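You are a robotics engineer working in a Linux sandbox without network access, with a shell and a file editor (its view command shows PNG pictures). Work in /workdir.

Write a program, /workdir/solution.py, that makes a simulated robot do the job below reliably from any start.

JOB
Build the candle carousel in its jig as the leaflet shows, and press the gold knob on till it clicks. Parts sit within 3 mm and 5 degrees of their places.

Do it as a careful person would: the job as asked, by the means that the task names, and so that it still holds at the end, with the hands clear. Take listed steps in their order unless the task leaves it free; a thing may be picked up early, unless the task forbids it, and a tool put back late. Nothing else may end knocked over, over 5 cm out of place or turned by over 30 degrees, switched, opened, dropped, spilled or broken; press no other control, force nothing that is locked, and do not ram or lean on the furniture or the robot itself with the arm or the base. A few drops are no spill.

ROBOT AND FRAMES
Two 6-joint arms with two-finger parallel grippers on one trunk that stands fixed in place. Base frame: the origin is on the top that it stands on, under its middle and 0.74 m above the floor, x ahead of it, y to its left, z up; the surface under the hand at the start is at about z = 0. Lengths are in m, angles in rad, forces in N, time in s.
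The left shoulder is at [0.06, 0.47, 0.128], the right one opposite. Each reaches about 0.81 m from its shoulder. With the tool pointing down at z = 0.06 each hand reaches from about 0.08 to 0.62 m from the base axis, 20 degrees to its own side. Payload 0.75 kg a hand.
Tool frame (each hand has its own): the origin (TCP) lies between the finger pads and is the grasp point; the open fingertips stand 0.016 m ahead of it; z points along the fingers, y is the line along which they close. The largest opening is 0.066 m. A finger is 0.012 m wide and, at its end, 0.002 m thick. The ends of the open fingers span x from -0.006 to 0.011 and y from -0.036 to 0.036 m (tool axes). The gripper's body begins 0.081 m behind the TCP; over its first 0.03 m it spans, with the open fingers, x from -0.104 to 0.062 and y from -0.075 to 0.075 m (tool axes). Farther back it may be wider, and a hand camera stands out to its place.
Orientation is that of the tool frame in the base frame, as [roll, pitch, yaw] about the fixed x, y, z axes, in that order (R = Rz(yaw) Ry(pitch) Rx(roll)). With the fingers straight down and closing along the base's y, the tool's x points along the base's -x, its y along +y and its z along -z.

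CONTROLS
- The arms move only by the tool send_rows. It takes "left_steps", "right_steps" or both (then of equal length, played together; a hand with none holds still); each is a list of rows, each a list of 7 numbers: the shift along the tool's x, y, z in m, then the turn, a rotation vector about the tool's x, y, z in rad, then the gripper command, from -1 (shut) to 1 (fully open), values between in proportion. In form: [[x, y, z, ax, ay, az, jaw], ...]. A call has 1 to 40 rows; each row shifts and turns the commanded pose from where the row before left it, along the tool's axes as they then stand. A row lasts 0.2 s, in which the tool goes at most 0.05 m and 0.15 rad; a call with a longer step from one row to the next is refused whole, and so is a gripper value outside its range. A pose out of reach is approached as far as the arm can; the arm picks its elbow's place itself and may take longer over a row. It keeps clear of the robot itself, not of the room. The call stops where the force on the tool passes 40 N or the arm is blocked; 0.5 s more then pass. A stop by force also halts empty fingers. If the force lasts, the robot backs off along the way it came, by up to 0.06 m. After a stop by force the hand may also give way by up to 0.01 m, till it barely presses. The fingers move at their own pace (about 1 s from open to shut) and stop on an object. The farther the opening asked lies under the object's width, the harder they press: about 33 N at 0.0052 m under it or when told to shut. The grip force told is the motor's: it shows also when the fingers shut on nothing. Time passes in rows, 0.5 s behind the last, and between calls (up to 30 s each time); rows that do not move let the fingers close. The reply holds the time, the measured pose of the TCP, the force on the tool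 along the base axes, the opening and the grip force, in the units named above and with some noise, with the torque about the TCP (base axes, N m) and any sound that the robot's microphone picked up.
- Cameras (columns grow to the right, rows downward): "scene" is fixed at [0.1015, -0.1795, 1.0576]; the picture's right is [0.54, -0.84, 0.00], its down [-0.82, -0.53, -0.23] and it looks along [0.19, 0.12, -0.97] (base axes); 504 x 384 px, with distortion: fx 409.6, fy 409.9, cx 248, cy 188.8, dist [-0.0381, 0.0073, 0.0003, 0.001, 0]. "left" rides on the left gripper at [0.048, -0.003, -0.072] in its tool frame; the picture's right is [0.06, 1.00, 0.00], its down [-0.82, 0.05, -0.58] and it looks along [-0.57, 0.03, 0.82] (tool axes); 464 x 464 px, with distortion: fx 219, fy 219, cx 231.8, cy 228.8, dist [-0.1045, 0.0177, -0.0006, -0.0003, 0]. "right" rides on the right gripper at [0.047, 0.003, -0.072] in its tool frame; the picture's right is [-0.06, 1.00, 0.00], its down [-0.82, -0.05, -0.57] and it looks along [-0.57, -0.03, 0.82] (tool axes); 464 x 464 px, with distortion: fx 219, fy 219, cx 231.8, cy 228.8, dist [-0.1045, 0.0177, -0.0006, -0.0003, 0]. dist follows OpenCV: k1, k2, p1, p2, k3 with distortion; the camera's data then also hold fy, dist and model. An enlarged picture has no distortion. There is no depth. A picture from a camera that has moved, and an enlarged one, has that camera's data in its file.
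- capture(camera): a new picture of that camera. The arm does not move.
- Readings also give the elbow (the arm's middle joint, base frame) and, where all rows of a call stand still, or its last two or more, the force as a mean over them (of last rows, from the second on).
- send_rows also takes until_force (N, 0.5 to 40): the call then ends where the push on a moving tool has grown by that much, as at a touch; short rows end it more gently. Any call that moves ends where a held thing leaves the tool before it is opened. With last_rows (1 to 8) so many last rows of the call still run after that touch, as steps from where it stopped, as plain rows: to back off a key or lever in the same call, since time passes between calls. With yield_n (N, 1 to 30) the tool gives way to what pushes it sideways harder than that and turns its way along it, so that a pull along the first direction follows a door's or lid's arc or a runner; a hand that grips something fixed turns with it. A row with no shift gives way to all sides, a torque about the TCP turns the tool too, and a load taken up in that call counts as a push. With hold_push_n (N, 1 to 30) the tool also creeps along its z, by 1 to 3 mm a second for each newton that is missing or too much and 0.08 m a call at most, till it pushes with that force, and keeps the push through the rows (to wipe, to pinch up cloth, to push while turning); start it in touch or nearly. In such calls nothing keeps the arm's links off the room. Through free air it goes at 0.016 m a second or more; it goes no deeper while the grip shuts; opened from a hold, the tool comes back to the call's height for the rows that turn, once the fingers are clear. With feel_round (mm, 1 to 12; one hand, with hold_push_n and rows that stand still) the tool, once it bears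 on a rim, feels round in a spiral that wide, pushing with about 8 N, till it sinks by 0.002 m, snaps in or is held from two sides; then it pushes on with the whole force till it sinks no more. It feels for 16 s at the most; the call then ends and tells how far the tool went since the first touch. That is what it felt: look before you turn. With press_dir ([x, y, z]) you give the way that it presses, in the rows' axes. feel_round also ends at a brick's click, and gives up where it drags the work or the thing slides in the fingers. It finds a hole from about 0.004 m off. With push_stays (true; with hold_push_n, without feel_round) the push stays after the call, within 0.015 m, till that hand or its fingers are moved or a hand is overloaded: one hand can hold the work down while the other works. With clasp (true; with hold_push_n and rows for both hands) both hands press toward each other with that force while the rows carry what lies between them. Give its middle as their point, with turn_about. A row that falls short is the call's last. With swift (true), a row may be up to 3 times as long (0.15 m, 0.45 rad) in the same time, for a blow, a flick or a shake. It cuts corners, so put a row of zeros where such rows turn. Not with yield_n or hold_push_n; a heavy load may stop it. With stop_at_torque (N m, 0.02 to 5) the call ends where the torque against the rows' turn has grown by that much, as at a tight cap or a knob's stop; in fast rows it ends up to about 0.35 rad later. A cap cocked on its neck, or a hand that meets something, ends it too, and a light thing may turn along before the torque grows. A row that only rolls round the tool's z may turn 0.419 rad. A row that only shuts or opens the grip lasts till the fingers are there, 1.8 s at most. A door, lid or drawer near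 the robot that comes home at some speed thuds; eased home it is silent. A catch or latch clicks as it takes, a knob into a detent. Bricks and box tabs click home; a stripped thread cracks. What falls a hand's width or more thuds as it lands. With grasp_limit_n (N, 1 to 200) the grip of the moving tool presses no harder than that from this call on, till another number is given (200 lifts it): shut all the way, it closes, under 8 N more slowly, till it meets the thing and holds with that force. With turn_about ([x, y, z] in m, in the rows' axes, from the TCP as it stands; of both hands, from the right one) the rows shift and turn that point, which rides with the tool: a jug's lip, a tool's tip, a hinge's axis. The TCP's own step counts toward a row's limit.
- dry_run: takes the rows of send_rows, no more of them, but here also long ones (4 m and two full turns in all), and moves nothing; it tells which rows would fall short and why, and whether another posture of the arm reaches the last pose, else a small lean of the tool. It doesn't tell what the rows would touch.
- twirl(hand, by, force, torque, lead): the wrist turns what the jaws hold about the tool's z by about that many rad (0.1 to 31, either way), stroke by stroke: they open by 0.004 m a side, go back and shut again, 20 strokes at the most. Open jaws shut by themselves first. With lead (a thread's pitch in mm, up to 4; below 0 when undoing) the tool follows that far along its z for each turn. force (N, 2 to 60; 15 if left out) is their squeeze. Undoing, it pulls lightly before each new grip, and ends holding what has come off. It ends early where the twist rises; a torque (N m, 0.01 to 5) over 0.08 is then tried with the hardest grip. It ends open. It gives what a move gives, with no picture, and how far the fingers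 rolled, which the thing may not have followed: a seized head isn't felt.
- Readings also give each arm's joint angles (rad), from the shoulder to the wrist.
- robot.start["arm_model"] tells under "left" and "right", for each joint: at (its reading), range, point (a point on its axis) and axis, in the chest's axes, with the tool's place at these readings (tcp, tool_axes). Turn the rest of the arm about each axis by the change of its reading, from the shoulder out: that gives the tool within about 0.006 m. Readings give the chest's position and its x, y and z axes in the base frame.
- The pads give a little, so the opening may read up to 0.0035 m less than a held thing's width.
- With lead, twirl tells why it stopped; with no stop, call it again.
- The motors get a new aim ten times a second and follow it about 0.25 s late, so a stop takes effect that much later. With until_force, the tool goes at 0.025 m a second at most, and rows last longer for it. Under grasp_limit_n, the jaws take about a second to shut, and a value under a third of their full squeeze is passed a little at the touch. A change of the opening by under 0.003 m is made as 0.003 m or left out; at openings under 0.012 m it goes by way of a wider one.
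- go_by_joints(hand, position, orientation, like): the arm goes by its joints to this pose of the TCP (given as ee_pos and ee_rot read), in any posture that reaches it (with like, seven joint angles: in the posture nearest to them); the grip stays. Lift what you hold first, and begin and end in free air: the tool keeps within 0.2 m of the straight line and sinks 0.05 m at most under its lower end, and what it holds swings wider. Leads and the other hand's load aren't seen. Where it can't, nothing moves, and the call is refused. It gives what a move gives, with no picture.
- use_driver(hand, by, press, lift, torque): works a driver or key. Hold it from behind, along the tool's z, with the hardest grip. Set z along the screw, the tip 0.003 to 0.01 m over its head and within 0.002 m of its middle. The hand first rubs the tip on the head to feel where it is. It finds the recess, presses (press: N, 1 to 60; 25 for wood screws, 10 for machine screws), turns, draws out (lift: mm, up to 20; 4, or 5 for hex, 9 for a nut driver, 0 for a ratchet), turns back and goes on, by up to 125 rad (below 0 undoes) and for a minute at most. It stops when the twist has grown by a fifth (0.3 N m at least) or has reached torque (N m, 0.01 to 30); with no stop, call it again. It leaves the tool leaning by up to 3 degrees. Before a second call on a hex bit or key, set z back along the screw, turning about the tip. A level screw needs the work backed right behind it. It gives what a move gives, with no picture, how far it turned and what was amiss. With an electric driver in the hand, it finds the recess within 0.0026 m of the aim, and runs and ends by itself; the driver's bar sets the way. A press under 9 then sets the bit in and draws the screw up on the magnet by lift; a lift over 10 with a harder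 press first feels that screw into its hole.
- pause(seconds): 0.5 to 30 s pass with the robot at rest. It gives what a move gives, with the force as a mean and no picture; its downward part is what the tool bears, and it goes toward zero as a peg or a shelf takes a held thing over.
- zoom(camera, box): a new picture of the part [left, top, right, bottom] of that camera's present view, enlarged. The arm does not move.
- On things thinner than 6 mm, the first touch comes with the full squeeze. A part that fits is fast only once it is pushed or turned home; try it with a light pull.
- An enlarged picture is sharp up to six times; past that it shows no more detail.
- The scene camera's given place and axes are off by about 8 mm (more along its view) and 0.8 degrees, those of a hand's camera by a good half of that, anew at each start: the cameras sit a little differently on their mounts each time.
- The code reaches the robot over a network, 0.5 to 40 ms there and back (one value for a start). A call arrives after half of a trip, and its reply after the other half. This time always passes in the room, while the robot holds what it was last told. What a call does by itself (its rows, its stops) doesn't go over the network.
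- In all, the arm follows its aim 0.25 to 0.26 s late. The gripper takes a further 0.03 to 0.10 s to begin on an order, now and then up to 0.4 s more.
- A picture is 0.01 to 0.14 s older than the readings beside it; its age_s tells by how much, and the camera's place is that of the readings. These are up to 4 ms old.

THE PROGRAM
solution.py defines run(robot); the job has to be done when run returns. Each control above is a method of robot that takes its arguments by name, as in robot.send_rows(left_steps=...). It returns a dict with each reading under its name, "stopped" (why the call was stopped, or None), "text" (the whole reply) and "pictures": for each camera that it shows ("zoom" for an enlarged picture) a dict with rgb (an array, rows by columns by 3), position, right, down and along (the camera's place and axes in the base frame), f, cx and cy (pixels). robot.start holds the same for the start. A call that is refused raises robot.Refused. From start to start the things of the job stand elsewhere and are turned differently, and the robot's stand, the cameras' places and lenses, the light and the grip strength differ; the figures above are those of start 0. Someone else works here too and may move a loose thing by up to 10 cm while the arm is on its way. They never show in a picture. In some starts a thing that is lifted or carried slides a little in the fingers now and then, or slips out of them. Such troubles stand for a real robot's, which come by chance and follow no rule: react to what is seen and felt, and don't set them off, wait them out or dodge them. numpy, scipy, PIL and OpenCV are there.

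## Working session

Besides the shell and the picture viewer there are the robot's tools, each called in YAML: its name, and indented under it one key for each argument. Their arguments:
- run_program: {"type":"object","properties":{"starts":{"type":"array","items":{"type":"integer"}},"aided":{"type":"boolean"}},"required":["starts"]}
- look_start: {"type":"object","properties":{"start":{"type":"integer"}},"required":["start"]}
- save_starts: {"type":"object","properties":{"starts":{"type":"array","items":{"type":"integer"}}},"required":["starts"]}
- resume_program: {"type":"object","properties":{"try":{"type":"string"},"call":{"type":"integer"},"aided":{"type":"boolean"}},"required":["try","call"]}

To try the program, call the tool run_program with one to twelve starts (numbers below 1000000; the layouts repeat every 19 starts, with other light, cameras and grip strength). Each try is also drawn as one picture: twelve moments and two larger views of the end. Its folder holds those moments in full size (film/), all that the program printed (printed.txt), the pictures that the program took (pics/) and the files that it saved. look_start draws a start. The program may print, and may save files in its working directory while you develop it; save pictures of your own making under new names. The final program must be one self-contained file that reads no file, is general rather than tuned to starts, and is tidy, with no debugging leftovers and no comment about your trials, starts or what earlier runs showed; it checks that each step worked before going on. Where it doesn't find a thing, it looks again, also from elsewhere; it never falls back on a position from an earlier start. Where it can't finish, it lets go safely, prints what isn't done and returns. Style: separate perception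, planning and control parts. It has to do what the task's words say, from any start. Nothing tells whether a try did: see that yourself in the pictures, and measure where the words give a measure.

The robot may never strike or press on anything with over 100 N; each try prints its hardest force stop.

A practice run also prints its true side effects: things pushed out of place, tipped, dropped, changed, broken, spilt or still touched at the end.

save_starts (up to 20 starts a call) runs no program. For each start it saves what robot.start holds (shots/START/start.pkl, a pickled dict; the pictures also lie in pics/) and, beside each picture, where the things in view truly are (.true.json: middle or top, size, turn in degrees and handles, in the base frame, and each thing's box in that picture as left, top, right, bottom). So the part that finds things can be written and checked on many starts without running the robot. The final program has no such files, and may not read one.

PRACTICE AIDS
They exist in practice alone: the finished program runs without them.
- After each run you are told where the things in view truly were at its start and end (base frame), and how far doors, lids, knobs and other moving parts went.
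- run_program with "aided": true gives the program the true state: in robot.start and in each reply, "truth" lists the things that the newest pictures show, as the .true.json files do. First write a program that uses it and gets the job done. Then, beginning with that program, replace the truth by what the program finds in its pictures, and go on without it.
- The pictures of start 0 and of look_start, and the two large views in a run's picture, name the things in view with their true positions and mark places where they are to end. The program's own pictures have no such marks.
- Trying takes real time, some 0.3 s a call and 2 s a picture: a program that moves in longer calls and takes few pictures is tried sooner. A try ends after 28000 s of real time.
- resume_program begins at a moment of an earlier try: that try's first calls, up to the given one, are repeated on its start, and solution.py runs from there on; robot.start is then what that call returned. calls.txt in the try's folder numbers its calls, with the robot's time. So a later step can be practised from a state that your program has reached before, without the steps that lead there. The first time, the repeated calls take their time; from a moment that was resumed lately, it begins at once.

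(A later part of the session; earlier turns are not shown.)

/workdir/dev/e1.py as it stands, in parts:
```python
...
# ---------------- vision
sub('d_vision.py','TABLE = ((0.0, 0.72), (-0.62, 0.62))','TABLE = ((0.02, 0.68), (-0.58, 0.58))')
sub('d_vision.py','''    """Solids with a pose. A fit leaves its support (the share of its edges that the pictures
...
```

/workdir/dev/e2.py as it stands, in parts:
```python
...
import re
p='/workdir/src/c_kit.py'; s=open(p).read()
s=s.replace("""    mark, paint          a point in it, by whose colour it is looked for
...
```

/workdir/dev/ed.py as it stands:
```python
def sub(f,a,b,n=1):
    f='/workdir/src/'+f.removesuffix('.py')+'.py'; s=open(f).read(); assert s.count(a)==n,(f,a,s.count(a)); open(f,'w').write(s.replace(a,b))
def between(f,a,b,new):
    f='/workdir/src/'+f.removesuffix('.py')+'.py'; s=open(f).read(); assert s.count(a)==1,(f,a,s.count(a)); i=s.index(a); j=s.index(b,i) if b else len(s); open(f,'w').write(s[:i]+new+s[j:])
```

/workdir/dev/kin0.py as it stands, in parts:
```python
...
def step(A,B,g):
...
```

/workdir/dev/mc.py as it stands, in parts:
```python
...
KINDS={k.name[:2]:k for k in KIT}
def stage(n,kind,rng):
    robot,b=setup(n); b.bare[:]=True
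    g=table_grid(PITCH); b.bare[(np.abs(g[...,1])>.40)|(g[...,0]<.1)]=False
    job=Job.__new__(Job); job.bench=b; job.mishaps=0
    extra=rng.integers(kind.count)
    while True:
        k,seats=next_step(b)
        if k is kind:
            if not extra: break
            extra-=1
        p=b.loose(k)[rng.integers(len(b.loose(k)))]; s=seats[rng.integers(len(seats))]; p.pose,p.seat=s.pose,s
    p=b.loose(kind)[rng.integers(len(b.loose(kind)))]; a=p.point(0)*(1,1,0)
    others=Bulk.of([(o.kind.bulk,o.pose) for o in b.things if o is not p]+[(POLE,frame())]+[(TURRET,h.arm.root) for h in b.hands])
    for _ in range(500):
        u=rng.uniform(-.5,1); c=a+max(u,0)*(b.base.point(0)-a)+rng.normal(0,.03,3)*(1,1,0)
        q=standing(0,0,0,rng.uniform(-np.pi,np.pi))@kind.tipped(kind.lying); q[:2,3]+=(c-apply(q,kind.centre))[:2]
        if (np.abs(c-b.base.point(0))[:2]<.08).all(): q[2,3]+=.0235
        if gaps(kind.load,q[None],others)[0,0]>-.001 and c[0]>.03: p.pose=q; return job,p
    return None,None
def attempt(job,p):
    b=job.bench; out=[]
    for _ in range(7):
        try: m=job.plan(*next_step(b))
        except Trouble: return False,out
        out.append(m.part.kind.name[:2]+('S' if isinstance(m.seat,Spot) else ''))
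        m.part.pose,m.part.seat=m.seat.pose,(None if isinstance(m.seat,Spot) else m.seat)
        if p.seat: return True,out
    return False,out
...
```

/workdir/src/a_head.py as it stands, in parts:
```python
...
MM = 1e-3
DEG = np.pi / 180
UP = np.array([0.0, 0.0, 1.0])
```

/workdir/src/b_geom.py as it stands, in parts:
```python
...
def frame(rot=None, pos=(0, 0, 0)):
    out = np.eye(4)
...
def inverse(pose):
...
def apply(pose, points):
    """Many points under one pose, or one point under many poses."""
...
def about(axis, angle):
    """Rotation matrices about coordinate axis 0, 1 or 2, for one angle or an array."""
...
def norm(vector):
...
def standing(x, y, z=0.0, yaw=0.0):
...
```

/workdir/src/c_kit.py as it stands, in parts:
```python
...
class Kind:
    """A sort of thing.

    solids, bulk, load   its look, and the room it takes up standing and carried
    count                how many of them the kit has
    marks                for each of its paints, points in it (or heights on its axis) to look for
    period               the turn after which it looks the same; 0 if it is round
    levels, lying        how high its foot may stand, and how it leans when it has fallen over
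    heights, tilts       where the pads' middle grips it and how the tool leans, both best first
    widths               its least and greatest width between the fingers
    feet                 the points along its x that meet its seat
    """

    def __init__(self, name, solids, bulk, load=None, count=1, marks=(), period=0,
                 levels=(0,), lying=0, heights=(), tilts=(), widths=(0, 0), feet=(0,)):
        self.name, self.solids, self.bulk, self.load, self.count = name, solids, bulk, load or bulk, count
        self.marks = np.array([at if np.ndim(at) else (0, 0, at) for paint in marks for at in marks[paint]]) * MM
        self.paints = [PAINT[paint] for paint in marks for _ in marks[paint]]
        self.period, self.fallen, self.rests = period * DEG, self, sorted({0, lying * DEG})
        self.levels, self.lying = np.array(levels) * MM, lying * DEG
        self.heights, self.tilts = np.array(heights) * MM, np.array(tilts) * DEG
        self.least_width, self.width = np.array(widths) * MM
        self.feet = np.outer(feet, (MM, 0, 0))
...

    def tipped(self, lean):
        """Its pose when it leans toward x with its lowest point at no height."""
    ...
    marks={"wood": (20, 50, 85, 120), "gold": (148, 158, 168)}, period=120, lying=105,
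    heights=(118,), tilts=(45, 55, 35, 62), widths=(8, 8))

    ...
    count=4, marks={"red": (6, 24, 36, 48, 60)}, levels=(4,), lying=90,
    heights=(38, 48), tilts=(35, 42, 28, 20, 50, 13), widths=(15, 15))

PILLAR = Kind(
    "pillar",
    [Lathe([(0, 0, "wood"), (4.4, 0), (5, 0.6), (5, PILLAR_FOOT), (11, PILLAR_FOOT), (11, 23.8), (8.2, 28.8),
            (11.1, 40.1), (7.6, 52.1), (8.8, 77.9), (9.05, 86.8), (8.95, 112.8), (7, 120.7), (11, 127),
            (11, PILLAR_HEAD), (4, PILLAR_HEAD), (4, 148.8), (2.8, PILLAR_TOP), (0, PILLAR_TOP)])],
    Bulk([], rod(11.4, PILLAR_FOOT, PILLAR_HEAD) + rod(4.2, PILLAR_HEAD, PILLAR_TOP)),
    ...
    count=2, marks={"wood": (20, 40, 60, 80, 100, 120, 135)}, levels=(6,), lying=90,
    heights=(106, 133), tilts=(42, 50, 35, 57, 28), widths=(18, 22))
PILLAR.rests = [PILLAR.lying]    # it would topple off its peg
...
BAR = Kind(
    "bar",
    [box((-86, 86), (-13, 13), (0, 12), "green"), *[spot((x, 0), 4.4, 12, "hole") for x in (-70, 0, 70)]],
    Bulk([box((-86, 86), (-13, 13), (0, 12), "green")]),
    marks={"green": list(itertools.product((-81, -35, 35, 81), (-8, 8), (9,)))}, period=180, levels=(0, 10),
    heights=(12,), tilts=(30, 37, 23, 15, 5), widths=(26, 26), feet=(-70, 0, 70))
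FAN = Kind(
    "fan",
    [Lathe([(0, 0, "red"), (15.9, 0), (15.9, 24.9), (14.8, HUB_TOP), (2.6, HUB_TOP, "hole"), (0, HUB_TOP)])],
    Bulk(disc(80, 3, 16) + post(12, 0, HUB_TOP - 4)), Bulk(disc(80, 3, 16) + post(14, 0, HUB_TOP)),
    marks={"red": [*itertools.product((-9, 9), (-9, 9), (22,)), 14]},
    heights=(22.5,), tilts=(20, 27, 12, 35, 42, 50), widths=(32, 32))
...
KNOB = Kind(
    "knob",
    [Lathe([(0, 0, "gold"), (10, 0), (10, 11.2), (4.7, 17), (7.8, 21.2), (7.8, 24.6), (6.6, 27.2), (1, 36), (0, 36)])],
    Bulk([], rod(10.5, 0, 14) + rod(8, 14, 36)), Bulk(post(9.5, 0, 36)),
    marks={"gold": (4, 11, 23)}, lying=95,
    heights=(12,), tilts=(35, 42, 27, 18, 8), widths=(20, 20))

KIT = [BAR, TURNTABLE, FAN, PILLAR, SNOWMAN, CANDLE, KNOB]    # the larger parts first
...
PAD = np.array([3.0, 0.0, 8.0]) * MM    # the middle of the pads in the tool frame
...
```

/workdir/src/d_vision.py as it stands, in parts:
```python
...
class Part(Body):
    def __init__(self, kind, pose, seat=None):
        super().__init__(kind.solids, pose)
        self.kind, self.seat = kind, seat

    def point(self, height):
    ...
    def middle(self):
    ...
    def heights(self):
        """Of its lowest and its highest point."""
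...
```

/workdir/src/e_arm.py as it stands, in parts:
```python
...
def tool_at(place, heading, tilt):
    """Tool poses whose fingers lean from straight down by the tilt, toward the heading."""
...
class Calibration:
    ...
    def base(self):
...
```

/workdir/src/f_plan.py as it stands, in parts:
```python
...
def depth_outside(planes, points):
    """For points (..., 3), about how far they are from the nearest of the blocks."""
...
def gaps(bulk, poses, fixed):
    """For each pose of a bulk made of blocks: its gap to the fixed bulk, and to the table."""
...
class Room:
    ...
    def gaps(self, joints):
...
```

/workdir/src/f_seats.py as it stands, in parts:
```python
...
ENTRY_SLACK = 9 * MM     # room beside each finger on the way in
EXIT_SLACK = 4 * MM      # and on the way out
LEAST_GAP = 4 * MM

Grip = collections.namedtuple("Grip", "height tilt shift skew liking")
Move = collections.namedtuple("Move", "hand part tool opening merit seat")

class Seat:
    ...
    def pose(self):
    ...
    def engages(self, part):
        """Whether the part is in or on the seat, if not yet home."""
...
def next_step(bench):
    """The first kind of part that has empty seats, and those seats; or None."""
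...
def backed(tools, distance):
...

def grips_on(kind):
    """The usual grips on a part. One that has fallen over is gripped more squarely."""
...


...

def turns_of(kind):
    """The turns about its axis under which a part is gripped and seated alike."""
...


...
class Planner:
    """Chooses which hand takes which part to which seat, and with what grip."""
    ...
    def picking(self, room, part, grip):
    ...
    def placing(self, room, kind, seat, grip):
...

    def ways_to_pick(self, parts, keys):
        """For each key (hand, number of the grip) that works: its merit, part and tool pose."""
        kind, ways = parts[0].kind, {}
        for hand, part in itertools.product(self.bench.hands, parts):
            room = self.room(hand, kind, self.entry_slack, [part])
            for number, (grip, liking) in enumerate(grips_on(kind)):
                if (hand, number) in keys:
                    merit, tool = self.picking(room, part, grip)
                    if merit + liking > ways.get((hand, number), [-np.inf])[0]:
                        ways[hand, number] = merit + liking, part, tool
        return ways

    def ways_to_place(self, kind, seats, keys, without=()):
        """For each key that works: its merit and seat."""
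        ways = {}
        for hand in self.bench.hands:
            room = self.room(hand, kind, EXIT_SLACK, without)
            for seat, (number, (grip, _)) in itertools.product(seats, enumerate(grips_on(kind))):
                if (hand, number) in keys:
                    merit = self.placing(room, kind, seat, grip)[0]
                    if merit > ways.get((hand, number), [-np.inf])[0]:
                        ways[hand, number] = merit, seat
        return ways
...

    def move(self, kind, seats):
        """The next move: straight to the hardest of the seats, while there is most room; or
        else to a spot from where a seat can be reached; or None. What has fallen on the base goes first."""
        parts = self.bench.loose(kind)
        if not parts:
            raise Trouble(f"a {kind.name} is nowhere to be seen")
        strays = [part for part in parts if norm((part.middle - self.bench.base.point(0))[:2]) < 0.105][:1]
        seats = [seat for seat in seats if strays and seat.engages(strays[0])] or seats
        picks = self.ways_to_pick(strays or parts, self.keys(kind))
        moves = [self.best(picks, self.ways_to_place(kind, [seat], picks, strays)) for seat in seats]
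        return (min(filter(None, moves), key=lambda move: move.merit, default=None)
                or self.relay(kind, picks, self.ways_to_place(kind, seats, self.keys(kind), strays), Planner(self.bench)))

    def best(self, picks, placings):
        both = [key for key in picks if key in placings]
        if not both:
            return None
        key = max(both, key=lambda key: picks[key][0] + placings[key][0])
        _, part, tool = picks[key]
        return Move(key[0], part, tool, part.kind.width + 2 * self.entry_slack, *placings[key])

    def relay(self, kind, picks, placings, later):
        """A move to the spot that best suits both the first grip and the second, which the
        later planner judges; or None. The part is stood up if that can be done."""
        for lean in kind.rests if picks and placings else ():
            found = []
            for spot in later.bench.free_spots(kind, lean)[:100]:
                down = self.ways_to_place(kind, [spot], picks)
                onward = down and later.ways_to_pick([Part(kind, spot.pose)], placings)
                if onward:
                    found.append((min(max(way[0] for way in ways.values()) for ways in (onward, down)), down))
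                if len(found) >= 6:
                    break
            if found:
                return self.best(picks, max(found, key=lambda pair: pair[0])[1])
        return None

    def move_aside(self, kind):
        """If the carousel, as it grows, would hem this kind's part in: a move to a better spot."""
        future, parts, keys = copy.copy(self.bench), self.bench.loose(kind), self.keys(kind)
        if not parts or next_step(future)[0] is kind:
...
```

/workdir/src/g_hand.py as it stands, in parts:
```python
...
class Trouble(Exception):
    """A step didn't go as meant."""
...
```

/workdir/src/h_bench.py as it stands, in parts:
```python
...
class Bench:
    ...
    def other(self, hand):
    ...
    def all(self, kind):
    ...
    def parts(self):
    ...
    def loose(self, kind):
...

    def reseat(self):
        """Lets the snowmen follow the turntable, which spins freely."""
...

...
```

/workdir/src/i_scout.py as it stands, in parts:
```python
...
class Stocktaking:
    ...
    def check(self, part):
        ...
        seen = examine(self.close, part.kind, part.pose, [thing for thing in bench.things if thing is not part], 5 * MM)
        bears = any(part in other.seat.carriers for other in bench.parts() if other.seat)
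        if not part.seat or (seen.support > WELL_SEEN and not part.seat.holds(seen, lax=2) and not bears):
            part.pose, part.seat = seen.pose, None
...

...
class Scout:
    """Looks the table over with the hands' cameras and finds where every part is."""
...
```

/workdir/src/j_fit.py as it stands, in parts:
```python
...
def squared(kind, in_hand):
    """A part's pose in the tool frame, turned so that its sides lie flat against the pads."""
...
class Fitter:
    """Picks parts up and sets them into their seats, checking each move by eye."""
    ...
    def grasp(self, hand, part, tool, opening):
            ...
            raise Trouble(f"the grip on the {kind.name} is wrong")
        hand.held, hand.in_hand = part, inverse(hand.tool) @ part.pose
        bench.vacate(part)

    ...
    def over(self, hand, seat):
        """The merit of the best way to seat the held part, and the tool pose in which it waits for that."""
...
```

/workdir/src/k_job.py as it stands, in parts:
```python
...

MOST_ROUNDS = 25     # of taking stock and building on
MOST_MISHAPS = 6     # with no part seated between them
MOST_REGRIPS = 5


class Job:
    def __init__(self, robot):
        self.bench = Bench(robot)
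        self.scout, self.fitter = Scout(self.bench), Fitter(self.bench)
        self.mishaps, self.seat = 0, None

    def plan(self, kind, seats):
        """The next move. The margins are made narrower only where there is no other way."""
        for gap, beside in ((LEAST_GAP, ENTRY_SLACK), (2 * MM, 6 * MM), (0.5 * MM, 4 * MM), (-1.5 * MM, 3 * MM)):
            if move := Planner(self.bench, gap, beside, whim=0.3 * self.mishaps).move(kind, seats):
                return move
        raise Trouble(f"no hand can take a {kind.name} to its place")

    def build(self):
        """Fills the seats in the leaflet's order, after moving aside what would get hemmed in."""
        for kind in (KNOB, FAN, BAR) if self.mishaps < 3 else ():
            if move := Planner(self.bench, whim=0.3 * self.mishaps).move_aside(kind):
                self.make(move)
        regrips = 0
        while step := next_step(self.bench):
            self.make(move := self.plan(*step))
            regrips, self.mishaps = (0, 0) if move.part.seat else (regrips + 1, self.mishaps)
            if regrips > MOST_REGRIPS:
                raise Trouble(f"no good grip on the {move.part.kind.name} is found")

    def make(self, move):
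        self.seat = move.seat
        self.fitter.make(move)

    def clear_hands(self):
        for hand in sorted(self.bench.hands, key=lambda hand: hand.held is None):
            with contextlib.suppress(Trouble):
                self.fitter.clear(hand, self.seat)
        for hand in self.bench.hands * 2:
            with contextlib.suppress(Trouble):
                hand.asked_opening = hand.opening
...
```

```bash
cd /workdir/dev && python3 - <<'E'
from ed import *
sub('f_seats.py','''Grip = collections.namedtuple("Grip", "height tilt shift skew liking")
''','')
between('f_seats.py','def grips_on','def turns_of','''class Grip:
    """A tool pose in the frame of a part that it grips, and how much it is liked. A skew grip
    turns the part as the fingers shut, and needs more room beside them."""

    def __init__(self, at, tilt, liking, skew=0.0, short=0.0):
        tool = frame(about(0, skew) @ tool_at(at, 0.0, tilt)[:3, :3], at)
        self.tool, self.liking, self.beside = backed(tool, short) @ frame(pos=-PAD), liking, 9 * MM * abs(skew)


def low_grip(kind, height, tilt, liking, skew=0.0):
    """A grip in which the fingertips clear the table that the part lies on."""
    axis = apply(kind.tipped(kind.lying), height * UP)[2]
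    return Grip(height * UP, tilt, liking, skew, max(11.5 * MM - axis, 0))


@functools.cache
def grips_on(kind):
    """The usual grips on a part. One that has fallen over is gripped more squarely."""
    shifts = np.array([0, -25, 25, -50, 50, -75, 75]) * MM if kind is BAR else (0,)
    return ([Grip((shift, 0, height), tilt, -0.3 * rank - 0.6 * level - 800 * shift ** 2)
             for rank, tilt in enumerate(kind.tilts) for level, height in enumerate(kind.heights) for shift in shifts]
            + [low_grip(kind, kind.heights[0], tilt, -1 - tilt) for tilt in np.radians([55, 62, 70, 80, 95, 110]) if kind.lying])


@functools.cache
def rescue_grips(kind):
    """More grips for a fallen part that is hard to get at."""
    return [low_grip(kind, height, tilt, -3 * abs(skew), skew) for height in (*kind.heights, *kind.spare) if kind.lying
            for tilt in np.radians(range(45, 140, 15)) for skew in np.radians([0, -18, 18, -35, 35])]


''')
between('f_seats.py','    def ways_to_pick','    def move(self','''    def ways_to_pick(self, parts, keys):
        """For each key (hand, grip) that works: its merit, part and tool pose."""
        ways, room = {}, functools.cache(self.room)
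        for part, (hand, grip) in itertools.product(parts, keys):
            merit, tool = self.picking(room(hand, part.kind, self.entry_slack + grip.beside, (part,)), part, grip.tool)
            if merit + grip.liking > ways.get((hand, grip), [-np.inf])[0]:
                ways[hand, grip] = merit + grip.liking, part, tool
        return ways

    def ways_to_place(self, kind, seats, keys, without=()):
        """For each key that works: its merit and seat."""
        ways, rooms = {}, {hand: self.room(hand, kind, EXIT_SLACK, without) for hand in self.bench.hands}
        for seat, (hand, grip) in itertools.product(seats, keys):
            merit = self.placing(rooms[hand], kind, seat, grip.tool)[0]
            if merit > ways.get((hand, grip), [-np.inf])[0]:
                ways[hand, grip] = merit, seat
        return ways

    def keys(self, kind, grips=grips_on):
        return list(itertools.product(self.bench.hands, grips(kind)))

''')
sub('f_seats.py','''        return (min(filter(None, moves), key=lambda move: move.merit, default=None)
                or self.relay(kind, picks, self.ways_to_place(kind, seats, self.keys(kind), strays), Planner(self.bench)))
''','''        if any(moves):
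            return min(filter(None, moves), key=lambda move: move.merit)
        placings = self.ways_to_place(kind, seats, self.keys(kind), strays)
        return (self.relay(kind, picks, placings, Planner(self.bench))
                or self.relay(kind, self.ways_to_rescue(strays or parts), placings, Planner(self.bench)))

    def ways_to_rescue(self, parts):
        """The best few of the further ways to pick up one of the parts that have fallen over."""
        ways = self.ways_to_pick([part for part in parts if part.fallen], self.keys(parts[0].kind, rescue_grips))
        return dict(sorted(ways.items(), key=lambda way: -way[1][0])[:8])
''')
sub('f_seats.py','''        key = max(both, key=lambda key: picks[key][0] + placings[key][0])
        _, part, tool = picks[key]
        return Move(key[0], part, tool, part.kind.width + 2 * self.entry_slack, *placings[key])
''','''        hand, grip = key = max(both, key=lambda key: picks[key][0] + placings[key][0])
        _, part, tool = picks[key]
        return Move(hand, part, tool, part.kind.width + 2 * (self.entry_slack + grip.beside), *placings[key])
''')
sub('c_kit.py','''    heights, tilts       where the pads' middle grips it and how the tool leans, both best first
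''','''    heights, tilts       where the pads' middle grips it and how the tool leans, both best first
    spare                more heights, for when it has fallen over
''')
sub('c_kit.py','heights=(), tilts=(), widths=(0, 0), feet=(0,)):','heights=(), tilts=(), spare=(), widths=(0, 0), feet=(0,)):')
sub('c_kit.py','self.heights, self.tilts = np.array(heights) * MM, np.array(tilts) * DEG','self.heights, self.tilts, self.spare = np.array(heights) * MM, np.array(tilts) * DEG, np.array(spare) * MM')
sub('c_kit.py','tilts=(45, 55, 35, 62), widths','tilts=(45, 55, 35, 62), spare=(60, 90), widths')
sub('c_kit.py','tilts=(35, 42, 28, 20, 50, 13), widths','tilts=(35, 42, 28, 20, 50, 13), spare=(12, 25), widths')
sub('c_kit.py','tilts=(42, 50, 35, 57, 28), widths','tilts=(42, 50, 35, 57, 28), spare=(19, 40, 80), widths')
sub('c_kit.py','tilts=(35, 42, 27, 18, 8), widths','tilts=(35, 42, 27, 18, 8), spare=(6,), widths')
s=open('mc.py').read()
s=s.replace("if gaps(kind.load,q[None],others)[0,0]>-.001 and","if gaps(kind.load,q[None],others)[0,0]>-.001 and (depth_outside(others.planes,apply(q,np.outer(np.linspace(.1,.9,12)*kind.height,UP)))>min(kind.least_width/2,.009)).all() and")
open('mc.py','w').write(s)
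E
export OMP_NUM_THREADS=1 OPENBLAS_NUM_THREADS=1 && (timeout 560 python3 mc.py sn,pi,tu "range(95)" > /tmp/o1 2>&1 & timeout 560 python3 mc.py kn,ca "range(95)" > /tmp/o2 2>&1; wait); cat /tmp/o1 /tmp/o2
```

```text
sn fail 0 relay 29 of 95 67s
pi fail 0 relay 44 of 95 61s
tu fail 0 relay 7 of 95 14s
  kn 1 [401.  24.  35.] rel [71.  4.] axis 91 []
  kn 6 [455. -33.  11.] rel [125.  -3.] axis -161 []
  kn 26 [402. -64.  35.] rel [72. 16.] axis 2 []
  kn 32 [458. -84.  11.] rel [128.  -4.] axis 18 []
  kn 42 [ 273. -213.   35.] rel [-57. -33.] axis -47 []
  kn 43 [394.  48.  35.] rel [64. 28.] axis 164 []
  kn 60 [392.  -3.  35.] rel [ 62. -23.] axis 64 []
  kn 70 [458. -77.  11.] rel [128.   3.] axis -174 []
  kn 76 [ 257. -101.   35.] rel [-73.  29.] axis -112 []
  kn 77 [456.  31.  11.] rel [126.  11.] axis 172 []
  kn 89 [ 477. -113.   11.] rel [147. -33.] axis -170 []
kn fail 11 relay 53 of 95 84s
ca fail 0 relay 43 of 95 132s
```

```bash
cd /workdir/dev && python3 - <<'E'
from ed import *
between('f_seats.py','    return [low_grip(kind, height, tilt, -3','\n\ndef turns_of','''    skews = min(35 * DEG, 25 * MM / kind.height) * np.array([0, -0.5, 0.5, -1, 1])
    return [low_grip(kind, height, tilt, -3 * abs(skew), skew) for height in (*kind.heights, *kind.spare) if kind.lying
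            for tilt in np.radians(range(45, 140, 15)) for skew in skews]
''')
sub('h_bench.py','''    def reseat(self):''','''    def strays(self):
        """The loose parts that have got onto the base, the highest first."""
        on_base = [part for part in self.parts()
                   if not part.seat and np.abs(apply(inverse(self.base.pose), part.marks)[:, :2]).max(1).min() < 0.09]
        return sorted(on_base, key=lambda part: -part.middle[2])

    def bears(self, part):
        return any(part in other.seat.carriers for other in self.parts() if other.seat)

    def without(self, things):
        """The bench as it would be with those things gone."""
        bench = copy.copy(self)
        bench.things = [thing for thing in self.things if thing not in things]
        return bench

    def reseat(self):''')
sub('i_scout.py','''        bears = any(part in other.seat.carriers for other in bench.parts() if other.seat)
''','''        bears = bench.bears(part)
''')
between('f_seats.py','    def move(self, kind, seats):','    def best(self','''    def move(self, kind, seats):
        """The next move: straight to the hardest of the seats, while there is most room; or
        else to a spot from where a seat can be reached; or None. What has fallen on the base goes first."""
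        parts, strays = self.bench.loose(kind), self.bench.strays()
        if not parts:
            raise Trouble(f"a {kind.name} is nowhere to be seen")
        for stray in strays:
            if stray.kind is not kind and (move := self.set_aside(stray)):
                return move
        strays = [part for part in strays if part.kind is kind][:1]
        seats = [seat for seat in seats if strays and seat.engages(strays[0])] or seats
        picks = self.ways_to_pick(strays or parts, self.keys(kind))
        moves = [self.best(picks, self.ways_to_place(kind, [seat], picks, strays)) for seat in seats]
        if any(moves):
            return min(filter(None, moves), key=lambda move: move.merit)
        placings = self.ways_to_place(kind, seats, self.keys(kind), strays)
        return (self.relay(kind, picks, placings, Planner(self.bench))
                or self.relay(kind, self.ways_to_rescue(strays or parts), placings, Planner(self.bench)))

    def ways_to_rescue(self, parts):
        """The best few of the further ways to pick up one of the parts that have fallen over."""
        ways = self.ways_to_pick([part for part in parts if part.fallen], self.keys(parts[0].kind, rescue_grips))
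        return dict(sorted(ways.items(), key=lambda way: -way[1][0])[:8])

    def ways_to_take(self, part):
        return self.ways_to_pick([part], self.keys(part.kind)) or self.ways_to_rescue([part])

    def set_aside(self, part):
        return self.relay(part.kind, self.ways_to_take(part), self.keys(part.kind), Planner(self.bench))

    def make_room(self, kind):
        """A move that sets aside one of the neighbours, seated or not, that hem a part of this kind in; or None."""
        bench = self.bench
        part = min(bench.loose(kind), key=lambda part: norm(part.middle - bench.base.point(0)))
        near = sorted((other for other in bench.parts() if other is not part and not bench.bears(other)),
                      key=lambda other: norm((other.middle - part.middle)[:2]))[:5]
        for others in itertools.chain.from_iterable(itertools.combinations(near, count) for count in (1, 2)):
            if Planner(bench.without(others), self.least_gap, self.entry_slack).ways_to_take(part):
                if move := next(filter(None, map(self.set_aside, others)), None):
                    return move
        return None

''')
sub('f_seats.py','future, parts, keys = copy.copy(self.bench), self.bench.loose(kind), self.keys(kind)','future, parts, keys = self.bench.without([]), self.bench.loose(kind), self.keys(kind)')
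sub('k_job.py','''                return move
        raise Trouble(f"no hand''','''                return move
        if move := Planner(self.bench, 0.5 * MM, 4 * MM, whim=0.3 * self.mishaps).make_room(kind):
            return move
        raise Trouble(f"no hand''')
sub('j_fit.py','''        hand.held, hand.in_hand = part, inverse(hand.tool) @ part.pose
''','''        hand.held, hand.in_hand, part.seat = part, squared(kind, inverse(hand.tool) @ part.pose), None
''')
s=open('mc.py').read()
s=s.replace("        if gaps(kind.load","""        if ON:
            c=b.base.point(0)+rng.uniform(-.07,.07,3)*(1,1,0); q=standing(0,0,0,rng.uniform(-np.pi,np.pi))@kind.tipped(kind.lying); q[:2,3]+=(c-apply(q,kind.centre))[:2]
            q[2,3]+=.0405 if norm((c-b.base.point(0))[:2])<.05 or kind is PILLAR else .0235
        if gaps(kind.load""").replace("def stage","ON=bool(os.environ.get('ON'))\ndef stage")
open('mc.py','w').write(s)
E
export OMP_NUM_THREADS=1 OPENBLAS_NUM_THREADS=1 ON=1 && (timeout 560 python3 mc.py sn,pi "range(38)" > /tmp/o1 2>&1 & timeout 560 python3 mc.py ca,kn "range(38)" > /tmp/o2 2>&1; wait); cat /tmp/o1 /tmp/o2
```

```text
  sn 0 [336. -69.  36.] rel [ 6. 61.] axis -179 []
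sn fail 1 relay 11 of 38 30s
pi fail 0 relay 12 of 38 21s
ca fail 0 relay 35 of 38 110s
  kn 0 [ 351. -104.   52.] rel [21. 26.] axis -131 ['faS', 'fa', 'faS', 'fa', 'faS', 'fa', 'faS']
  kn 4 [ 291. -177.   52.] rel [-39.   3.] axis 158 ['faS', 'fa', 'faS', 'fa', 'faS', 'fa', 'faS']
  kn 6 [398. -63.  35.] rel [ 68. -33.] axis -105 ['faS', 'fa', 'faS', 'fa', 'faS', 'fa', 'faS']
  kn 7 [ 396. -103.   35.] rel [ 66. -23.] axis -107 ['faS', 'fa', 'faS', 'fa', 'faS', 'fa', 'faS']
  kn 9 [287.  33.  52.] rel [-43.  13.] axis -84 ['faS', 'fa', 'faS', 'fa', 'faS', 'fa', 'faS']
  kn 10 [354.  46.  52.] rel [24. 26.] axis -13 []
  kn 11 [ 397. -171.   35.] rel [ 67. -41.] axis -6 ['faS', 'fa', 'faS', 'fa', 'faS', 'fa', 'faS']
  kn 14 [396.  48.  35.] rel [66. 28.] axis -17 ['caS', 'ca', 'caS', 'ca', 'caS', 'ca', 'caS']
  kn 15 [ 362. -213.   52.] rel [ 32. -33.] axis 29 ['faS', 'fa', 'faS', 'fa', 'faS', 'fa', 'faS']
  kn 16 [302.  89.  35.] rel [-28.  69.] axis 78 []
  kn 18 [365. -97.  52.] rel [35. 33.] axis -5 ['caS', 'ca', 'caS', 'ca', 'caS', 'ca', 'caS']
  kn 19 [ 303. -130.   52.] rel [-27.  -0.] axis -6 ['faS', 'fa', 'faS', 'fa', 'faS', 'fa', 'faS']
  kn 20 [364. -16.  52.] rel [ 34. -36.] axis -100 ['faS', 'fa', 'faS', 'fa', 'faS', 'fa', 'faS']
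  kn 21 [350. -61.  52.] rel [ 20. -31.] axis -111 []
  kn 22 [267.  17.  35.] rel [-63.  -3.] axis -102 []
  kn 23 [ 396. -184.   35.] rel [66. -4.] axis 82 ['faS', 'fa', 'faS', 'fa', 'faS', 'fa', 'faS']
  kn 24 [353.  49.  52.] rel [23. 29.] axis -150 ['faS', 'fa', 'faS', 'fa', 'faS', 'fa', 'faS']
  kn 26 [296. -85.  52.] rel [-34.  -5.] axis -157 []
  kn 27 [361. -18.  52.] rel [ 31. -38.] axis 6 ['faS', 'fa', 'faS', 'fa', 'faS', 'fa', 'faS']
  kn 28 [397.   9.  35.] rel [ 67. -11.] axis -110 ['faS', 'fa', 'faS', 'fa', 'faS', 'fa', 'faS']
  kn 29 [392.  -5.  35.] rel [ 62. -25.] axis -82 ['faS', 'fa', 'faS', 'fa', 'faS', 'fa', 'faS']
  kn 31 [398.  -1.  35.] rel [68. 29.] axis -27 ['faS', 'fa', 'faS', 'fa', 'faS', 'fa', 'faS']
  kn 34 [ 355. -143.   52.] rel [25. 37.] axis 133 ['faS', 'fa', 'faS', 'fa', 'faS', 'fa', 'faS']
  kn 35 [379. -23.  35.] rel [ 49. -43.] axis -124 []
  kn 36 [267. -11.  35.] rel [-63. -31.] axis -69 ['faS', 'fa', 'faS', 'fa', 'faS', 'fa', 'faS']
  kn 37 [ 358. -166.   52.] rel [ 28. -36.] axis 75 ['faS', 'fa', 'faS', 'fa', 'faS', 'fa', 'faS']
kn fail 26 relay 32 of 38 416s
```

```bash
cd /workdir/dev && python3 - <<'E'
from ed import *
sub('f_seats.py','''        parts, strays = self.bench.loose(kind), self.bench.strays()
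        if not parts:
            raise Trouble(f"a {kind.name} is nowhere to be seen")
        for stray in strays:
            if stray.kind is not kind and (move := self.set_aside(stray)):
                return move
        strays = [part for part in strays if part.kind is kind][:1]
''','''        parts, strays = self.bench.loose(kind), [part for part in self.bench.strays() if part.kind is kind][:1]
        if not parts:
            raise Trouble(f"a {kind.name} is nowhere to be seen")
''')
sub('f_seats.py','What has fallen on the base goes first.','A stray goes first.')
between('f_seats.py','    def make_room(self','    def best(self','''    def make_room(self, part):
        """A move that sets aside one of the neighbours, seated or not, that hem a part in; or None."""
        bench = self.bench
        near = sorted((other for other in bench.parts() if other is not part and not bench.bears(other)),
                      key=lambda other: norm((other.middle - part.middle)[:2]))[:6]
        for others in itertools.chain(itertools.combinations(near, 1), itertools.combinations(near, 2)):
            if Planner(bench.without(others), self.least_gap, self.entry_slack).ways_to_take(part):
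                if move := next(filter(None, map(self.set_aside, others)), None):
                    part.hemmed_in = True
                    return move
        return None

''')
sub('d_vision.py','self.kind, self.seat = kind, seat','self.kind, self.seat, self.hemmed_in = kind, seat, False')
between('h_bench.py','    def strays(self):','    def bears','''    def strays(self):
        """The loose parts that can't wait for their turn: those on the base and those that room was made for."""
        onto = inverse(self.base.pose)
        strays = [part for part in self.parts()
                  if not part.seat and (part.hemmed_in or np.abs(apply(onto, part.marks)[:, :2]).max(1).min() < 0.09)]
        return sorted(strays, key=lambda part: -part.middle[2])

''')
sub('j_fit.py','''        hand.held, hand.in_hand, part.seat = part, squared(kind, inverse(hand.tool) @ part.pose), None
''','''        hand.held, hand.in_hand = part, squared(kind, inverse(hand.tool) @ part.pose)
        part.seat, part.hemmed_in = None, False
''')
between('k_job.py','MOST_ROUNDS =','    def make(self','''MOST_ROUNDS = 25      # of taking stock and building on
MOST_MISHAPS = 6      # with no headway between them
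MOST_DETOURS = 10     # moves in a row that make no headway


class Job:
    def __init__(self, robot):
        self.bench = Bench(robot)
        self.scout, self.fitter = Scout(self.bench), Fitter(self.bench)
        self.mishaps, self.most_seated, self.seat = 0, 0, None

    def options(self, kind, seats):
        """What could be done next, best first. The margins are made narrower only where there is no other way."""
        planners = [Planner(self.bench, gap, beside, whim=0.3 * self.mishaps) for gap, beside in
                    ((LEAST_GAP, ENTRY_SLACK), (2 * MM, 6 * MM), (0.5 * MM, 4 * MM), (-1.5 * MM, 3 * MM))]
        for stray in self.bench.strays():
            if stray.kind is not kind:
                yield from (planner.set_aside(stray) for planner in planners)
                yield planners[2].make_room(stray)
        yield from (planner.move(kind, seats) for planner in planners)
        yield from map(planners[2].make_room, self.bench.loose(kind))

    def plan(self, kind, seats):
        for move in filter(None, self.options(kind, seats)):
            return move
        raise Trouble(f"no hand can take a {kind.name} to its place")

    def build(self):
        """Fills the seats in the leaflet's order, after moving aside what would get hemmed in."""
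        for kind in (KNOB, FAN, BAR) if self.mishaps < 3 else ():
            if move := Planner(self.bench, whim=0.3 * self.mishaps).move_aside(kind):
                self.make(move)
        detours = 0
        while step := next_step(self.bench):
            self.make(self.plan(*step))
            seated, detours = sum(len(self.bench.seated(kind)) for kind in KIT), detours + 1
            if seated > self.most_seated:
                self.mishaps, self.most_seated, detours = 0, seated, 0
            if detours >= MOST_DETOURS:
                raise Trouble(f"no headway is made with the {step[0].name}")

''')
s=open('mc.py').read()
s=s.replace("        if p.seat: return","        m.part.hemmed_in=False\n        if p.seat: return")
open('mc.py','w').write(s)
E
export OMP_NUM_THREADS=1 OPENBLAS_NUM_THREADS=1 && (ON=1 timeout 560 python3 mc.py kn "range(24)" > /tmp/o1 2>&1 & (timeout 560 python3 mc.py kn "[1,6,26,32,42,43,60,70,76,77,89]"; ON=1 python3 mc.py sn "range(38,76)") > /tmp/o2 2>&1; wait); cat /tmp/o1 /tmp/o2
```

```text
  kn 10 [354.  46.  52.] rel [24. 26.] axis -13 []
  kn 16 [302.  89.  35.] rel [-28.  69.] axis 78 []
  kn 21 [350. -61.  52.] rel [ 20. -31.] axis -111 []
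  kn 22 [267.  17.  35.] rel [-63.  -3.] axis -102 []
kn fail 4 relay 20 of 24 138s
  kn 60 [392.  -3.  35.] rel [ 62. -23.] axis 64 []
kn fail 1 relay 10 of 11 77s
  sn 45 [ 271. -117.   36.] rel [-59. -37.] axis -30 []
sn fail 1 relay 20 of 38 77s
```

```bash
cd /workdir && grep -v "^  fit\|^     [a-z]" runs/032_start8/log.txt | grep -B12 "don't get round the pillar @" | cut -c1-130; grep -v "^  fit\|^     [a-z]" runs/032_start8/log.txt | grep -B8 -A8 "d=84\|d=83" | cut -c1-130
```

```text
watch 0.69 d=0.4 (array([0.57, 8.92]), 'lean 0.4') w=20.6 fz=1.1  t=1443 call 1024
    go_on  short -0.4 miss 0.1 load 0.2
watch 0.71 d=0.4 (array([ 0.32, -0.42]), 'lean 0.1') w=20.6 fz=3.2  t=1445 call 1030
> release left t=1445 call 1030
confirm 0.71 [ 0.17 -0.21] lean 0.2 t=1451 call 1038
===== pillar left Seat [321.82 271.78  11.3 ] -> [330.75  88.43   9.  ] tilt 13 merit 2.4 t=1451 call 1038
inspect pillar [321.54 270.77   8.78] lean 89.4 yaw -167 sup 0.41 moved 3.1
inspect pillar [323.13 266.97   6.14] lean 90.4 yaw -166 sup 0.55 moved 6.6
    run  short -0.2 miss 2.5 load 0.0
    run  short -1.5 miss 0.9 load 0.0
inspect pillar [322.72 267.65   6.67] lean 89.6 yaw -167 sup 0.53 moved 2.7
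    run False short 3.8 miss 1.6 load 9.3
!!!!! the fingers don't get round the pillar @ grasp call 1049
--
> withdraw right t=1470 call 1050
stock 14 views cpu 74 t=1559 call 1126
stock 24 views cpu 90 t=1650 call 1179
stock 34 views cpu 100 t=1739 call 1232
slow survey 289
===== pillar left Spot [320.46 271.48  11.95] -> [188.54  -7.91  10.5 ] tilt 22 merit 2.9 t=1739 call 1232
inspect pillar [323.42 270.5    6.04] lean 88.3 yaw -177 sup 0.45 moved 6.7
inspect pillar [323.8  270.21   2.54] lean 86.9 yaw 175 sup 0.56 moved 3.5
    run  short 1.4 miss 3.0 load 0.0
    run  short -0.9 miss 0.6 load 0.0
inspect pillar [323.68 268.93   2.96] lean 87.0 yaw 176 sup 0.55 moved 1.4
    run False short 4.2 miss 1.4 load 21.9
!!!!! the fingers don't get round the pillar @ grasp call 1243
--
> withdraw left t=1782 call 1243
> clear right t=1784 call 1244
> withdraw right t=1784 call 1244
stock 14 views cpu 22 t=1860 call 1317
slow survey 29
===== pillar left Spot [321.4  271.87  11.83] -> [157.93  40.81  10.5 ] tilt 22 merit 1.9 t=1860 call 1317
inspect pillar [321.5  271.01   6.43] lean 88.1 yaw 106 sup 0.47 moved 5.5
inspect pillar [323.89 268.91   1.28] lean 86.5 yaw 52 sup 0.60 moved 6.1
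    run  short 0.0 miss 4.1 load 0.0
    run  short 0.1 miss 0.5 load 0.0
inspect pillar [324.   268.07   1.29] lean 86.6 yaw 51 sup 0.59 moved 0.9
    run False short 4.5 miss 0.7 load 20.6
!!!!! the fingers don't get round the pillar @ grasp call 1328
    run  short -0.4 miss 1.4 load 0.0
inspect pillar [323.34 272.04   4.33] lean 87.3 yaw 15 sup 0.57 moved 5.5
    run  short 2.9 miss 0.7 load 0.0
    run  short 2.7 miss 0.6 load 0.0
    run  short 3.1 miss 0.3 load 0.0
    run  short 3.3 miss 1.3 load 0.0
gripped 16.1 t=2205 call 1523
slid 83.7 [-40.86   0.28 -73.01   0.38  50.99   0.66]
watch 0.36 d=83.7 [309.33 241.24 109.  ] w=16.1 fz=-3.6  t=2207 call 1528
slid 78.2 [ 41.73  -1.28  66.15  -0.19 -48.98  -0.31]
watch 0.57 d=78.2 [314.89 280.96  62.93] w=16.1 fz=-3.2  t=2211 call 1533
watch 0.70 d=1.6 (array([ 3.83, 55.22]), 'lean 1.8') w=16.1 fz=1.9  t=2229 call 1540
    run  short -1.4 miss 2.2 load 0.0
    run  short -1.1 miss 0.7 load 0.0
    run  short -0.2 miss 0.7 load 0.0
    run  short -0.9 miss 0.1 load 0.0
watch 0.69 d=2.2 (array([ 0.37, 15.  ]), 'lean 0.9') w=16.1 fz=1.6  t=2240 call 1549
```

```bash
cd /workdir && sed -n 1,24p src/d_vision.py; sed -n 86,97p src/d_vision.py; sed -n 178,413p src/d_vision.py
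```

```text
# ======================================================================================
# Perception: fitting shapes to pictures
# ======================================================================================

TABLE = ((0.02, 0.72), (-0.58, 0.58))    # the part of the table that the arms work over
SEEN, SURE, WELL_SEEN = 0.35, 0.45, 0.62    # levels of a fitted part's support
FALLEN = 45 * DEG    # a part that leans more has fallen over
SHADE = 0.35    # weight of brightness against colour
LOOKS = np.array(list(PAINTS.values())) * (SHADE, 1, 1)


class Body:
    """Solids with a pose. A fit leaves how many of its edge points should show, its support
    (the share of them that the pictures bear out) and its spread (the covariance of its pose)."""

    def __init__(self, solids, pose):
        self.solids, self.pose = solids, pose
        self.showing, self.support, self.spread = 0.0, 0.0, None

    def shadow(self, places):
        """The share of the light that it takes from places on the table."""
        return 0.0




def resting_doubt(part):
    """How a loose part's pose may be off. Racks and the bar's rest lift and tip their parts,
    and what has fallen may lean on anything."""
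    if part.kind is BAR or not part.upright or part.pose[2, 3] > part.kind.levels.max() + 3 * MM:
        return doubt((12, 12, 4), (5, 5, 8))
    if part.kind in (CANDLE, PILLAR):
        return doubt((12, 12, 2), 1.5)
    return doubt((12, 12, 1), (0.4, 0.4, 8))




class Trace:
    """The visible edges of one body in one view, and the change of colour expected across them."""

    def __init__(self, view, body, scene, pitch=5.0):
        self.view, self.body = view, body
        eye = apply(inverse(body.pose), view.eye)
        spacing = pitch * max(norm(eye), 0.08) / view.focal[0]
        pieces = [solid.edges(eye, spacing) for solid in body.solids if solid.traced]
        self.points, self.tangents = (np.vstack(part) for part in zip(*pieces))
        self.update()
        self.keep(view.inside(self.pixels, 3) & (self.depth > 0.02))
        scene = [other for other in scene if other is not body] + [body] + view.riders
        offset = apply(body.pose, self.points) - view.eye
        self.keep(cast(scene, view.eye, unit(offset))[0] > norm(offset) - 0.3 * MM)
        count = len(self.points)
        sides = np.vstack([self.pixels + side * self.normals for side in (-2.0, -0.5, 0.5, 2.0)])
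        paint, shade, owner = (part.reshape(4, count) for part in cast(scene, view.eye, view.rays(sides))[1:])
        looks = LOOKS[paint] + shade[..., None] * (SHADE, 0, 0)
        change = looks[3] - looks[0]
        self.plain = norm(change) < 0.1
        self.faint = self.plain | (norm(change[:, 1:]) < 0.17) & (norm(change) < 0.3)
        self.change = unit(np.where(self.faint[:, None], change * (1, 0, 0), change))
        self.outside = (owner[0] == scene.index(body)) - 1.0 * (owner[3] == scene.index(body))
        clean = (norm(looks[0] - looks[1]) < 0.12) & (norm(looks[2] - looks[3]) < 0.12)
        self.keep(clean & (owner == scene.index(body)).any(0) & (looks[[0, 3], :, 0].max(0) > -1.5 * SHADE))

    def keep(self, chosen):
        for name, value in vars(self).items():
            if isinstance(value, np.ndarray):
                setattr(self, name, value[chosen])

    def update(self):
        points = apply(self.body.pose, self.points)
        self.pixels, self.depth = self.view.project(points)
        along = self.view.project(points + 1e-4 * self.tangents @ self.body.pose[:3, :3].T)[0] - self.pixels
        self.normals = unit(along)[:, ::-1] * (1, -1)

    def worth(self):
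        return np.where(self.plain, 0.2, np.where(self.faint, 0.6, 1.0))

    def response(self, slope):
        """How strongly slopes of the looks (edge, place, 3) agree with the expected change."""
        return np.where(self.plain[:, None], np.abs(slope[..., 0]), np.einsum("nsc,nc->ns", slope, self.change))

    def search(self, reach):
        """Finds each edge in the picture within reach pixels along its normal."""
        self.update()
        coarse = 2 if reach > 9 else 1
        steps = np.arange(-reach - coarse, reach + 1.01 * coarse, 0.5 * coarse)
        line = self.pixels[:, None] + steps[:, None] * self.normals[:, None]
        along = 1.2 * coarse * (self.normals[:, ::-1] * (1, -1))[:, None]
        looks = sum(sample(self.view.looks(0.8 * coarse), line + side * along) for side in (-1, 0, 1)) / 3
        strength = self.response(looks[:, 3:-1] - looks[:, 1:-3])
        steps = steps[2:-2]
        peak = (strength >= np.roll(strength, 1, 1)) & (strength >= np.roll(strength, -1, 1))
        peak[:, [0, -1]] = False
        liking = np.where(peak, np.maximum(strength, 0) * np.exp(-(steps / reach) ** 2), 0)
        best = liking.argmax(1)
        rows = np.arange(len(best))
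        strength = strength[rows, best] * (liking[rows, best] > 0)
        self.found = self.pixels + steps[best, None] * self.normals
        self.found += self.centre_on_edge()[:, None] * self.normals
        self.weight = np.clip(strength / np.where(self.faint, 0.02, 0.05) - 0.3, 0, 1) * self.view.inside(self.found, 2)
        self.weight *= self.worth() / np.where(self.faint, coarse ** 2, 1)

    def centre_on_edge(self):
        """The offset from the found places to where the colour is halfway across the edge."""
        steps = np.arange(-2.5, 2.51, 0.5)
        line = self.found[:, None] + steps[:, None] * self.normals[:, None]
        along = 1.2 * (self.normals[:, ::-1] * (1, -1))[:, None]
        colour = sum(sample(self.view.rgb, line + side * along) for side in (-1, 0, 1))
        across = unit(colour[:, -3] - colour[:, 2])
        rise = np.maximum(np.einsum("nsc,nc->ns", np.diff(colour, axis=1), across), 0) ** 2
        middles = steps[1:] - 0.25
        rise *= np.exp(-(middles / 2.2) ** 4)
        return rise @ middles / (rise.sum(1) + 1e-6)

    def misses(self):
        """Distance in pixels from each edge to where it was found, and its slope per metre."""
        points = apply(self.body.pose, self.points)
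        pixels = self.view.project(points)[0]
        slopes = [((self.view.project(points + 1e-5 * axis)[0] - pixels) * self.normals).sum(1) for axis in np.eye(3)]
        return ((self.found - pixels) * self.normals).sum(1), np.stack(slopes, 1) / 1e-5, points

    def met(self):
        """Which edges were found where they are expected."""
        return np.abs(self.misses()[0]) < np.clip(0.35 * MM / self.depth * self.view.focal[0], 1.3, 1.8)

    def lopsidedness(self):
        """By how much more the outline was met on one side than on the other, as is the way with a chance likeness."""
        met = self.weight * self.met()
        return norm((met - met.sum() / self.worth().sum() * self.worth()) * self.outside @ self.normals)

    def agreement(self, shifts, blur):
        """For each shift in pixels, the share of the edges that the picture bears out."""
        index = np.clip(np.rint(self.pixels[:, None] + shifts).astype(int) + 1, 0, self.view.size + 1)
        slopes = self.view.slopes(blur)[index[..., 1], index[..., 0]] * np.float32(blur + 0.6)
        nx, ny = self.normals.T[:, :, None, None].astype(np.float32)
        across = self.response(slopes[..., :3] * nx + slopes[..., 3:] * ny)
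        along = np.abs(self.response(slopes[..., 3:] * nx - slopes[..., :3] * ny))
        floor = np.where(self.faint, 0.008, 0.03)[:, None]
        merit = np.clip((across - along) / (np.abs(across) + along + floor), -0.3, 1)
        return self.worth() @ merit / max(self.worth().sum(), 1)


def slide(view, body, scene, reach):
    """The shift in pixels, up to reach, at which the body's edges fit best, and how well."""
    trace = Trace(view, body, scene, pitch=7.0)
    if len(trace.points) < 8:
        return np.zeros(2), 0.0
    trace.keep(np.linspace(0, len(trace.points) - 1, min(len(trace.points), 160)).astype(int))
    best, step = np.zeros(2), max(1.0, reach / 14)
    while True:
        span = np.arange(-np.ceil(reach / step), np.ceil(reach / step) + 0.1) * step
        shifts = best + np.stack(np.meshgrid(span, span), -1).reshape(-1, 2)
        score = trace.agreement(shifts, max(1.0, round(step * 0.7)))
        best = shifts[score.argmax()]
        if step <= 1:
            return best, score.max()
        reach, step = 1.5 * step, max(1.0, step / 3)


def likelihoods(views, part, poses, scene, blur, most=240):
    """For poses near the part's own: the share of its edges that the views would bear out."""
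    total, worth = np.zeros(len(poses)), 3.0
    for view in views:
        trace = Trace(view, part, scene)
        if len(trace.points):
            trace.keep(np.linspace(0, len(trace.points) - 1, min(len(trace.points), most)).astype(int))
            points = np.einsum("mij,nj->nmi", poses[:, :3, :3], trace.points) + poses[:, :3, 3]
            total += trace.agreement(view.project(points)[0] - trace.pixels[:, None], blur) * trace.worth().sum()
            worth += trace.worth().sum()
    return total / worth


def fit(views, scene, doubts, reaches, anchors=(), expected=None):
    """Moves the bodies and lenses that have doubts, from where they are expected, till their
    edges and those of the anchors lie on the edges in the pictures."""
    slot = {body: slice(6 * i, 6 * i + 6) for i, body in enumerate(doubts)}
    expected = {body: (expected or {}).get(body, body.pose) for body in doubts}
    shown = [body for body in [*doubts, *anchors] if body.solids]
    for reach in reaches:
        traces = [Trace(view, body, scene) for view in views for body in shown]
        traces = [trace for trace in traces if len(trace.points)]
        for trace in traces:
            trace.search(reach)
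        for scale in (reach / 1.5, reach / 2.5, max(reach / 4, 0.6)):
            stiffness = block_diag(*map(firmness, doubts.values()))
            pull = stiffness @ np.concatenate([twist_between(body.pose, expected[body]) for body in doubts])
            for trace in traces:
                miss, slope, points = trace.misses()
                weight = trace.weight / (1 + (miss / scale) ** 2) ** 2 / np.clip(scale, 0.7, 3) ** 2
                rows = np.zeros((len(miss), len(pull)))
                for body, sign in ((trace.body, 1), (trace.view.lens, -1)):
                    if body in doubts:
                        rows[:, slot[body]] = sign * np.c_[slope, np.cross(points - body.pose[:3, 3], slope)]
                stiffness += rows.T @ (rows * weight[:, None])
                pull += rows.T @ (miss * weight)
            spread = np.linalg.inv(stiffness)
            for body in doubts:
                body.pose = nudged(body.pose, (spread @ pull)[slot[body]])
                body.spread = spread[slot[body], slot[body]]
    for body in [*doubts, *anchors]:
        own = [trace for trace in traces if body in (trace.body, trace.view.lens)]
        body.showing = sum(trace.worth().sum() for trace in own)
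        body.support = sum(trace.weight @ trace.met() for trace in own) / (body.showing + 3)
    return traces


def best_fit(part, starts, doubts, fitting):
    """Runs a fit of the bodies that have doubts once for each of the part's starting poses,
    and keeps the result in which the part has the most support."""
    before, results = {body: body.pose for body in doubts}, []
    for start in starts:
        for body, pose in before.items():
            body.pose = pose
        part.pose = start
        fitting()
        results.append({body: vars(body).copy() for body in doubts})
    for body, state in max(results, key=lambda result: result[part]["support"]).items():
        vars(body).update(state)


def peaks(kind, poses, scores, apart):
    """The numbers of the poses that score best, best first, no two closer than given."""
    outline = np.array([(0, 0, 0), (0, 0, kind.height), *kind.feet[::2] * 0.5])
    points = np.einsum("mij,nj->mni", poses[:, :3, :3], outline) + poses[:, None, :3, 3]
    left = np.argsort(-scores)
    while len(left):
        yield left[0]
        left = left[norm(points[left] - points[left[0]]).max(1) > apart]


def table_grid(pitch, height=0.0):
    x, y = np.meshgrid(np.arange(*TABLE[0], pitch), np.arange(*TABLE[1], pitch))
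    return np.dstack([x, y, np.full(x.shape, height)])


def on_table(view, height, pitch):
    """A grid of places over the table, what the view shows there, and where it shows anything."""
    places = table_grid(pitch, height)
    pixels, depth = view.project(places)
    return places, sample(view.looks(0.8), pixels), view.inside(pixels) & (depth > 0.05)


def green_patch(view):
    """The middle of the largest green patch that is broad enough for the base; or None."""
    places, looks, seen = on_table(view, BASE_TOP * MM, 3 * MM)
    green = (seen & (looks[..., 1] < -0.1) & (looks[..., 0] > SHADE * 3.3)).astype(np.uint8)
    for operation, size in ((cv2.MORPH_CLOSE, 9), (cv2.MORPH_OPEN, 19)):
        green = cv2.morphologyEx(green, operation, cv2.getStructuringElement(cv2.MORPH_ELLIPSE, (size, size)))
    count, labels, stats, _ = cv2.connectedComponentsWithStats(green)
    if count < 2:
        return None
    return places[labels == 1 + stats[1:, cv2.CC_STAT_AREA].argmax()].mean(0) * (1, 1, 0)


def best_place(view, kind, poses, scene, reach):
    """Of the given poses, each slid over the table by up to reach metres, the one whose edges
    fit the view best; with its score."""
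    found = []
    for pose in poses:
        middle = apply(pose, kind.centre)
        pixel, depth = view.project(middle)
        shift, score = slide(view, Part(kind, pose), scene, reach / max(depth, 0.05) * view.focal[0])
        found.append((shifted(pose, view.on_level(pixel + shift, middle[2]) - middle), score))
    return max(found, key=lambda pair: pair[1])


def fit_base(view, middle):
    """The base that stands near the middle, up to quarter turns. The view's lens, which may be far off, is fitted to it."""
    base = Part(BASE, best_place(view, BASE, [standing(*middle, yaw) for yaw in np.arange(0, 90, 9) * DEG], [], 0.04)[0])
    fit([view], [base], {view.lens: doubt(20, 4)}, (14, 10, 6, 4, 3, 2), [base])
    return base
```

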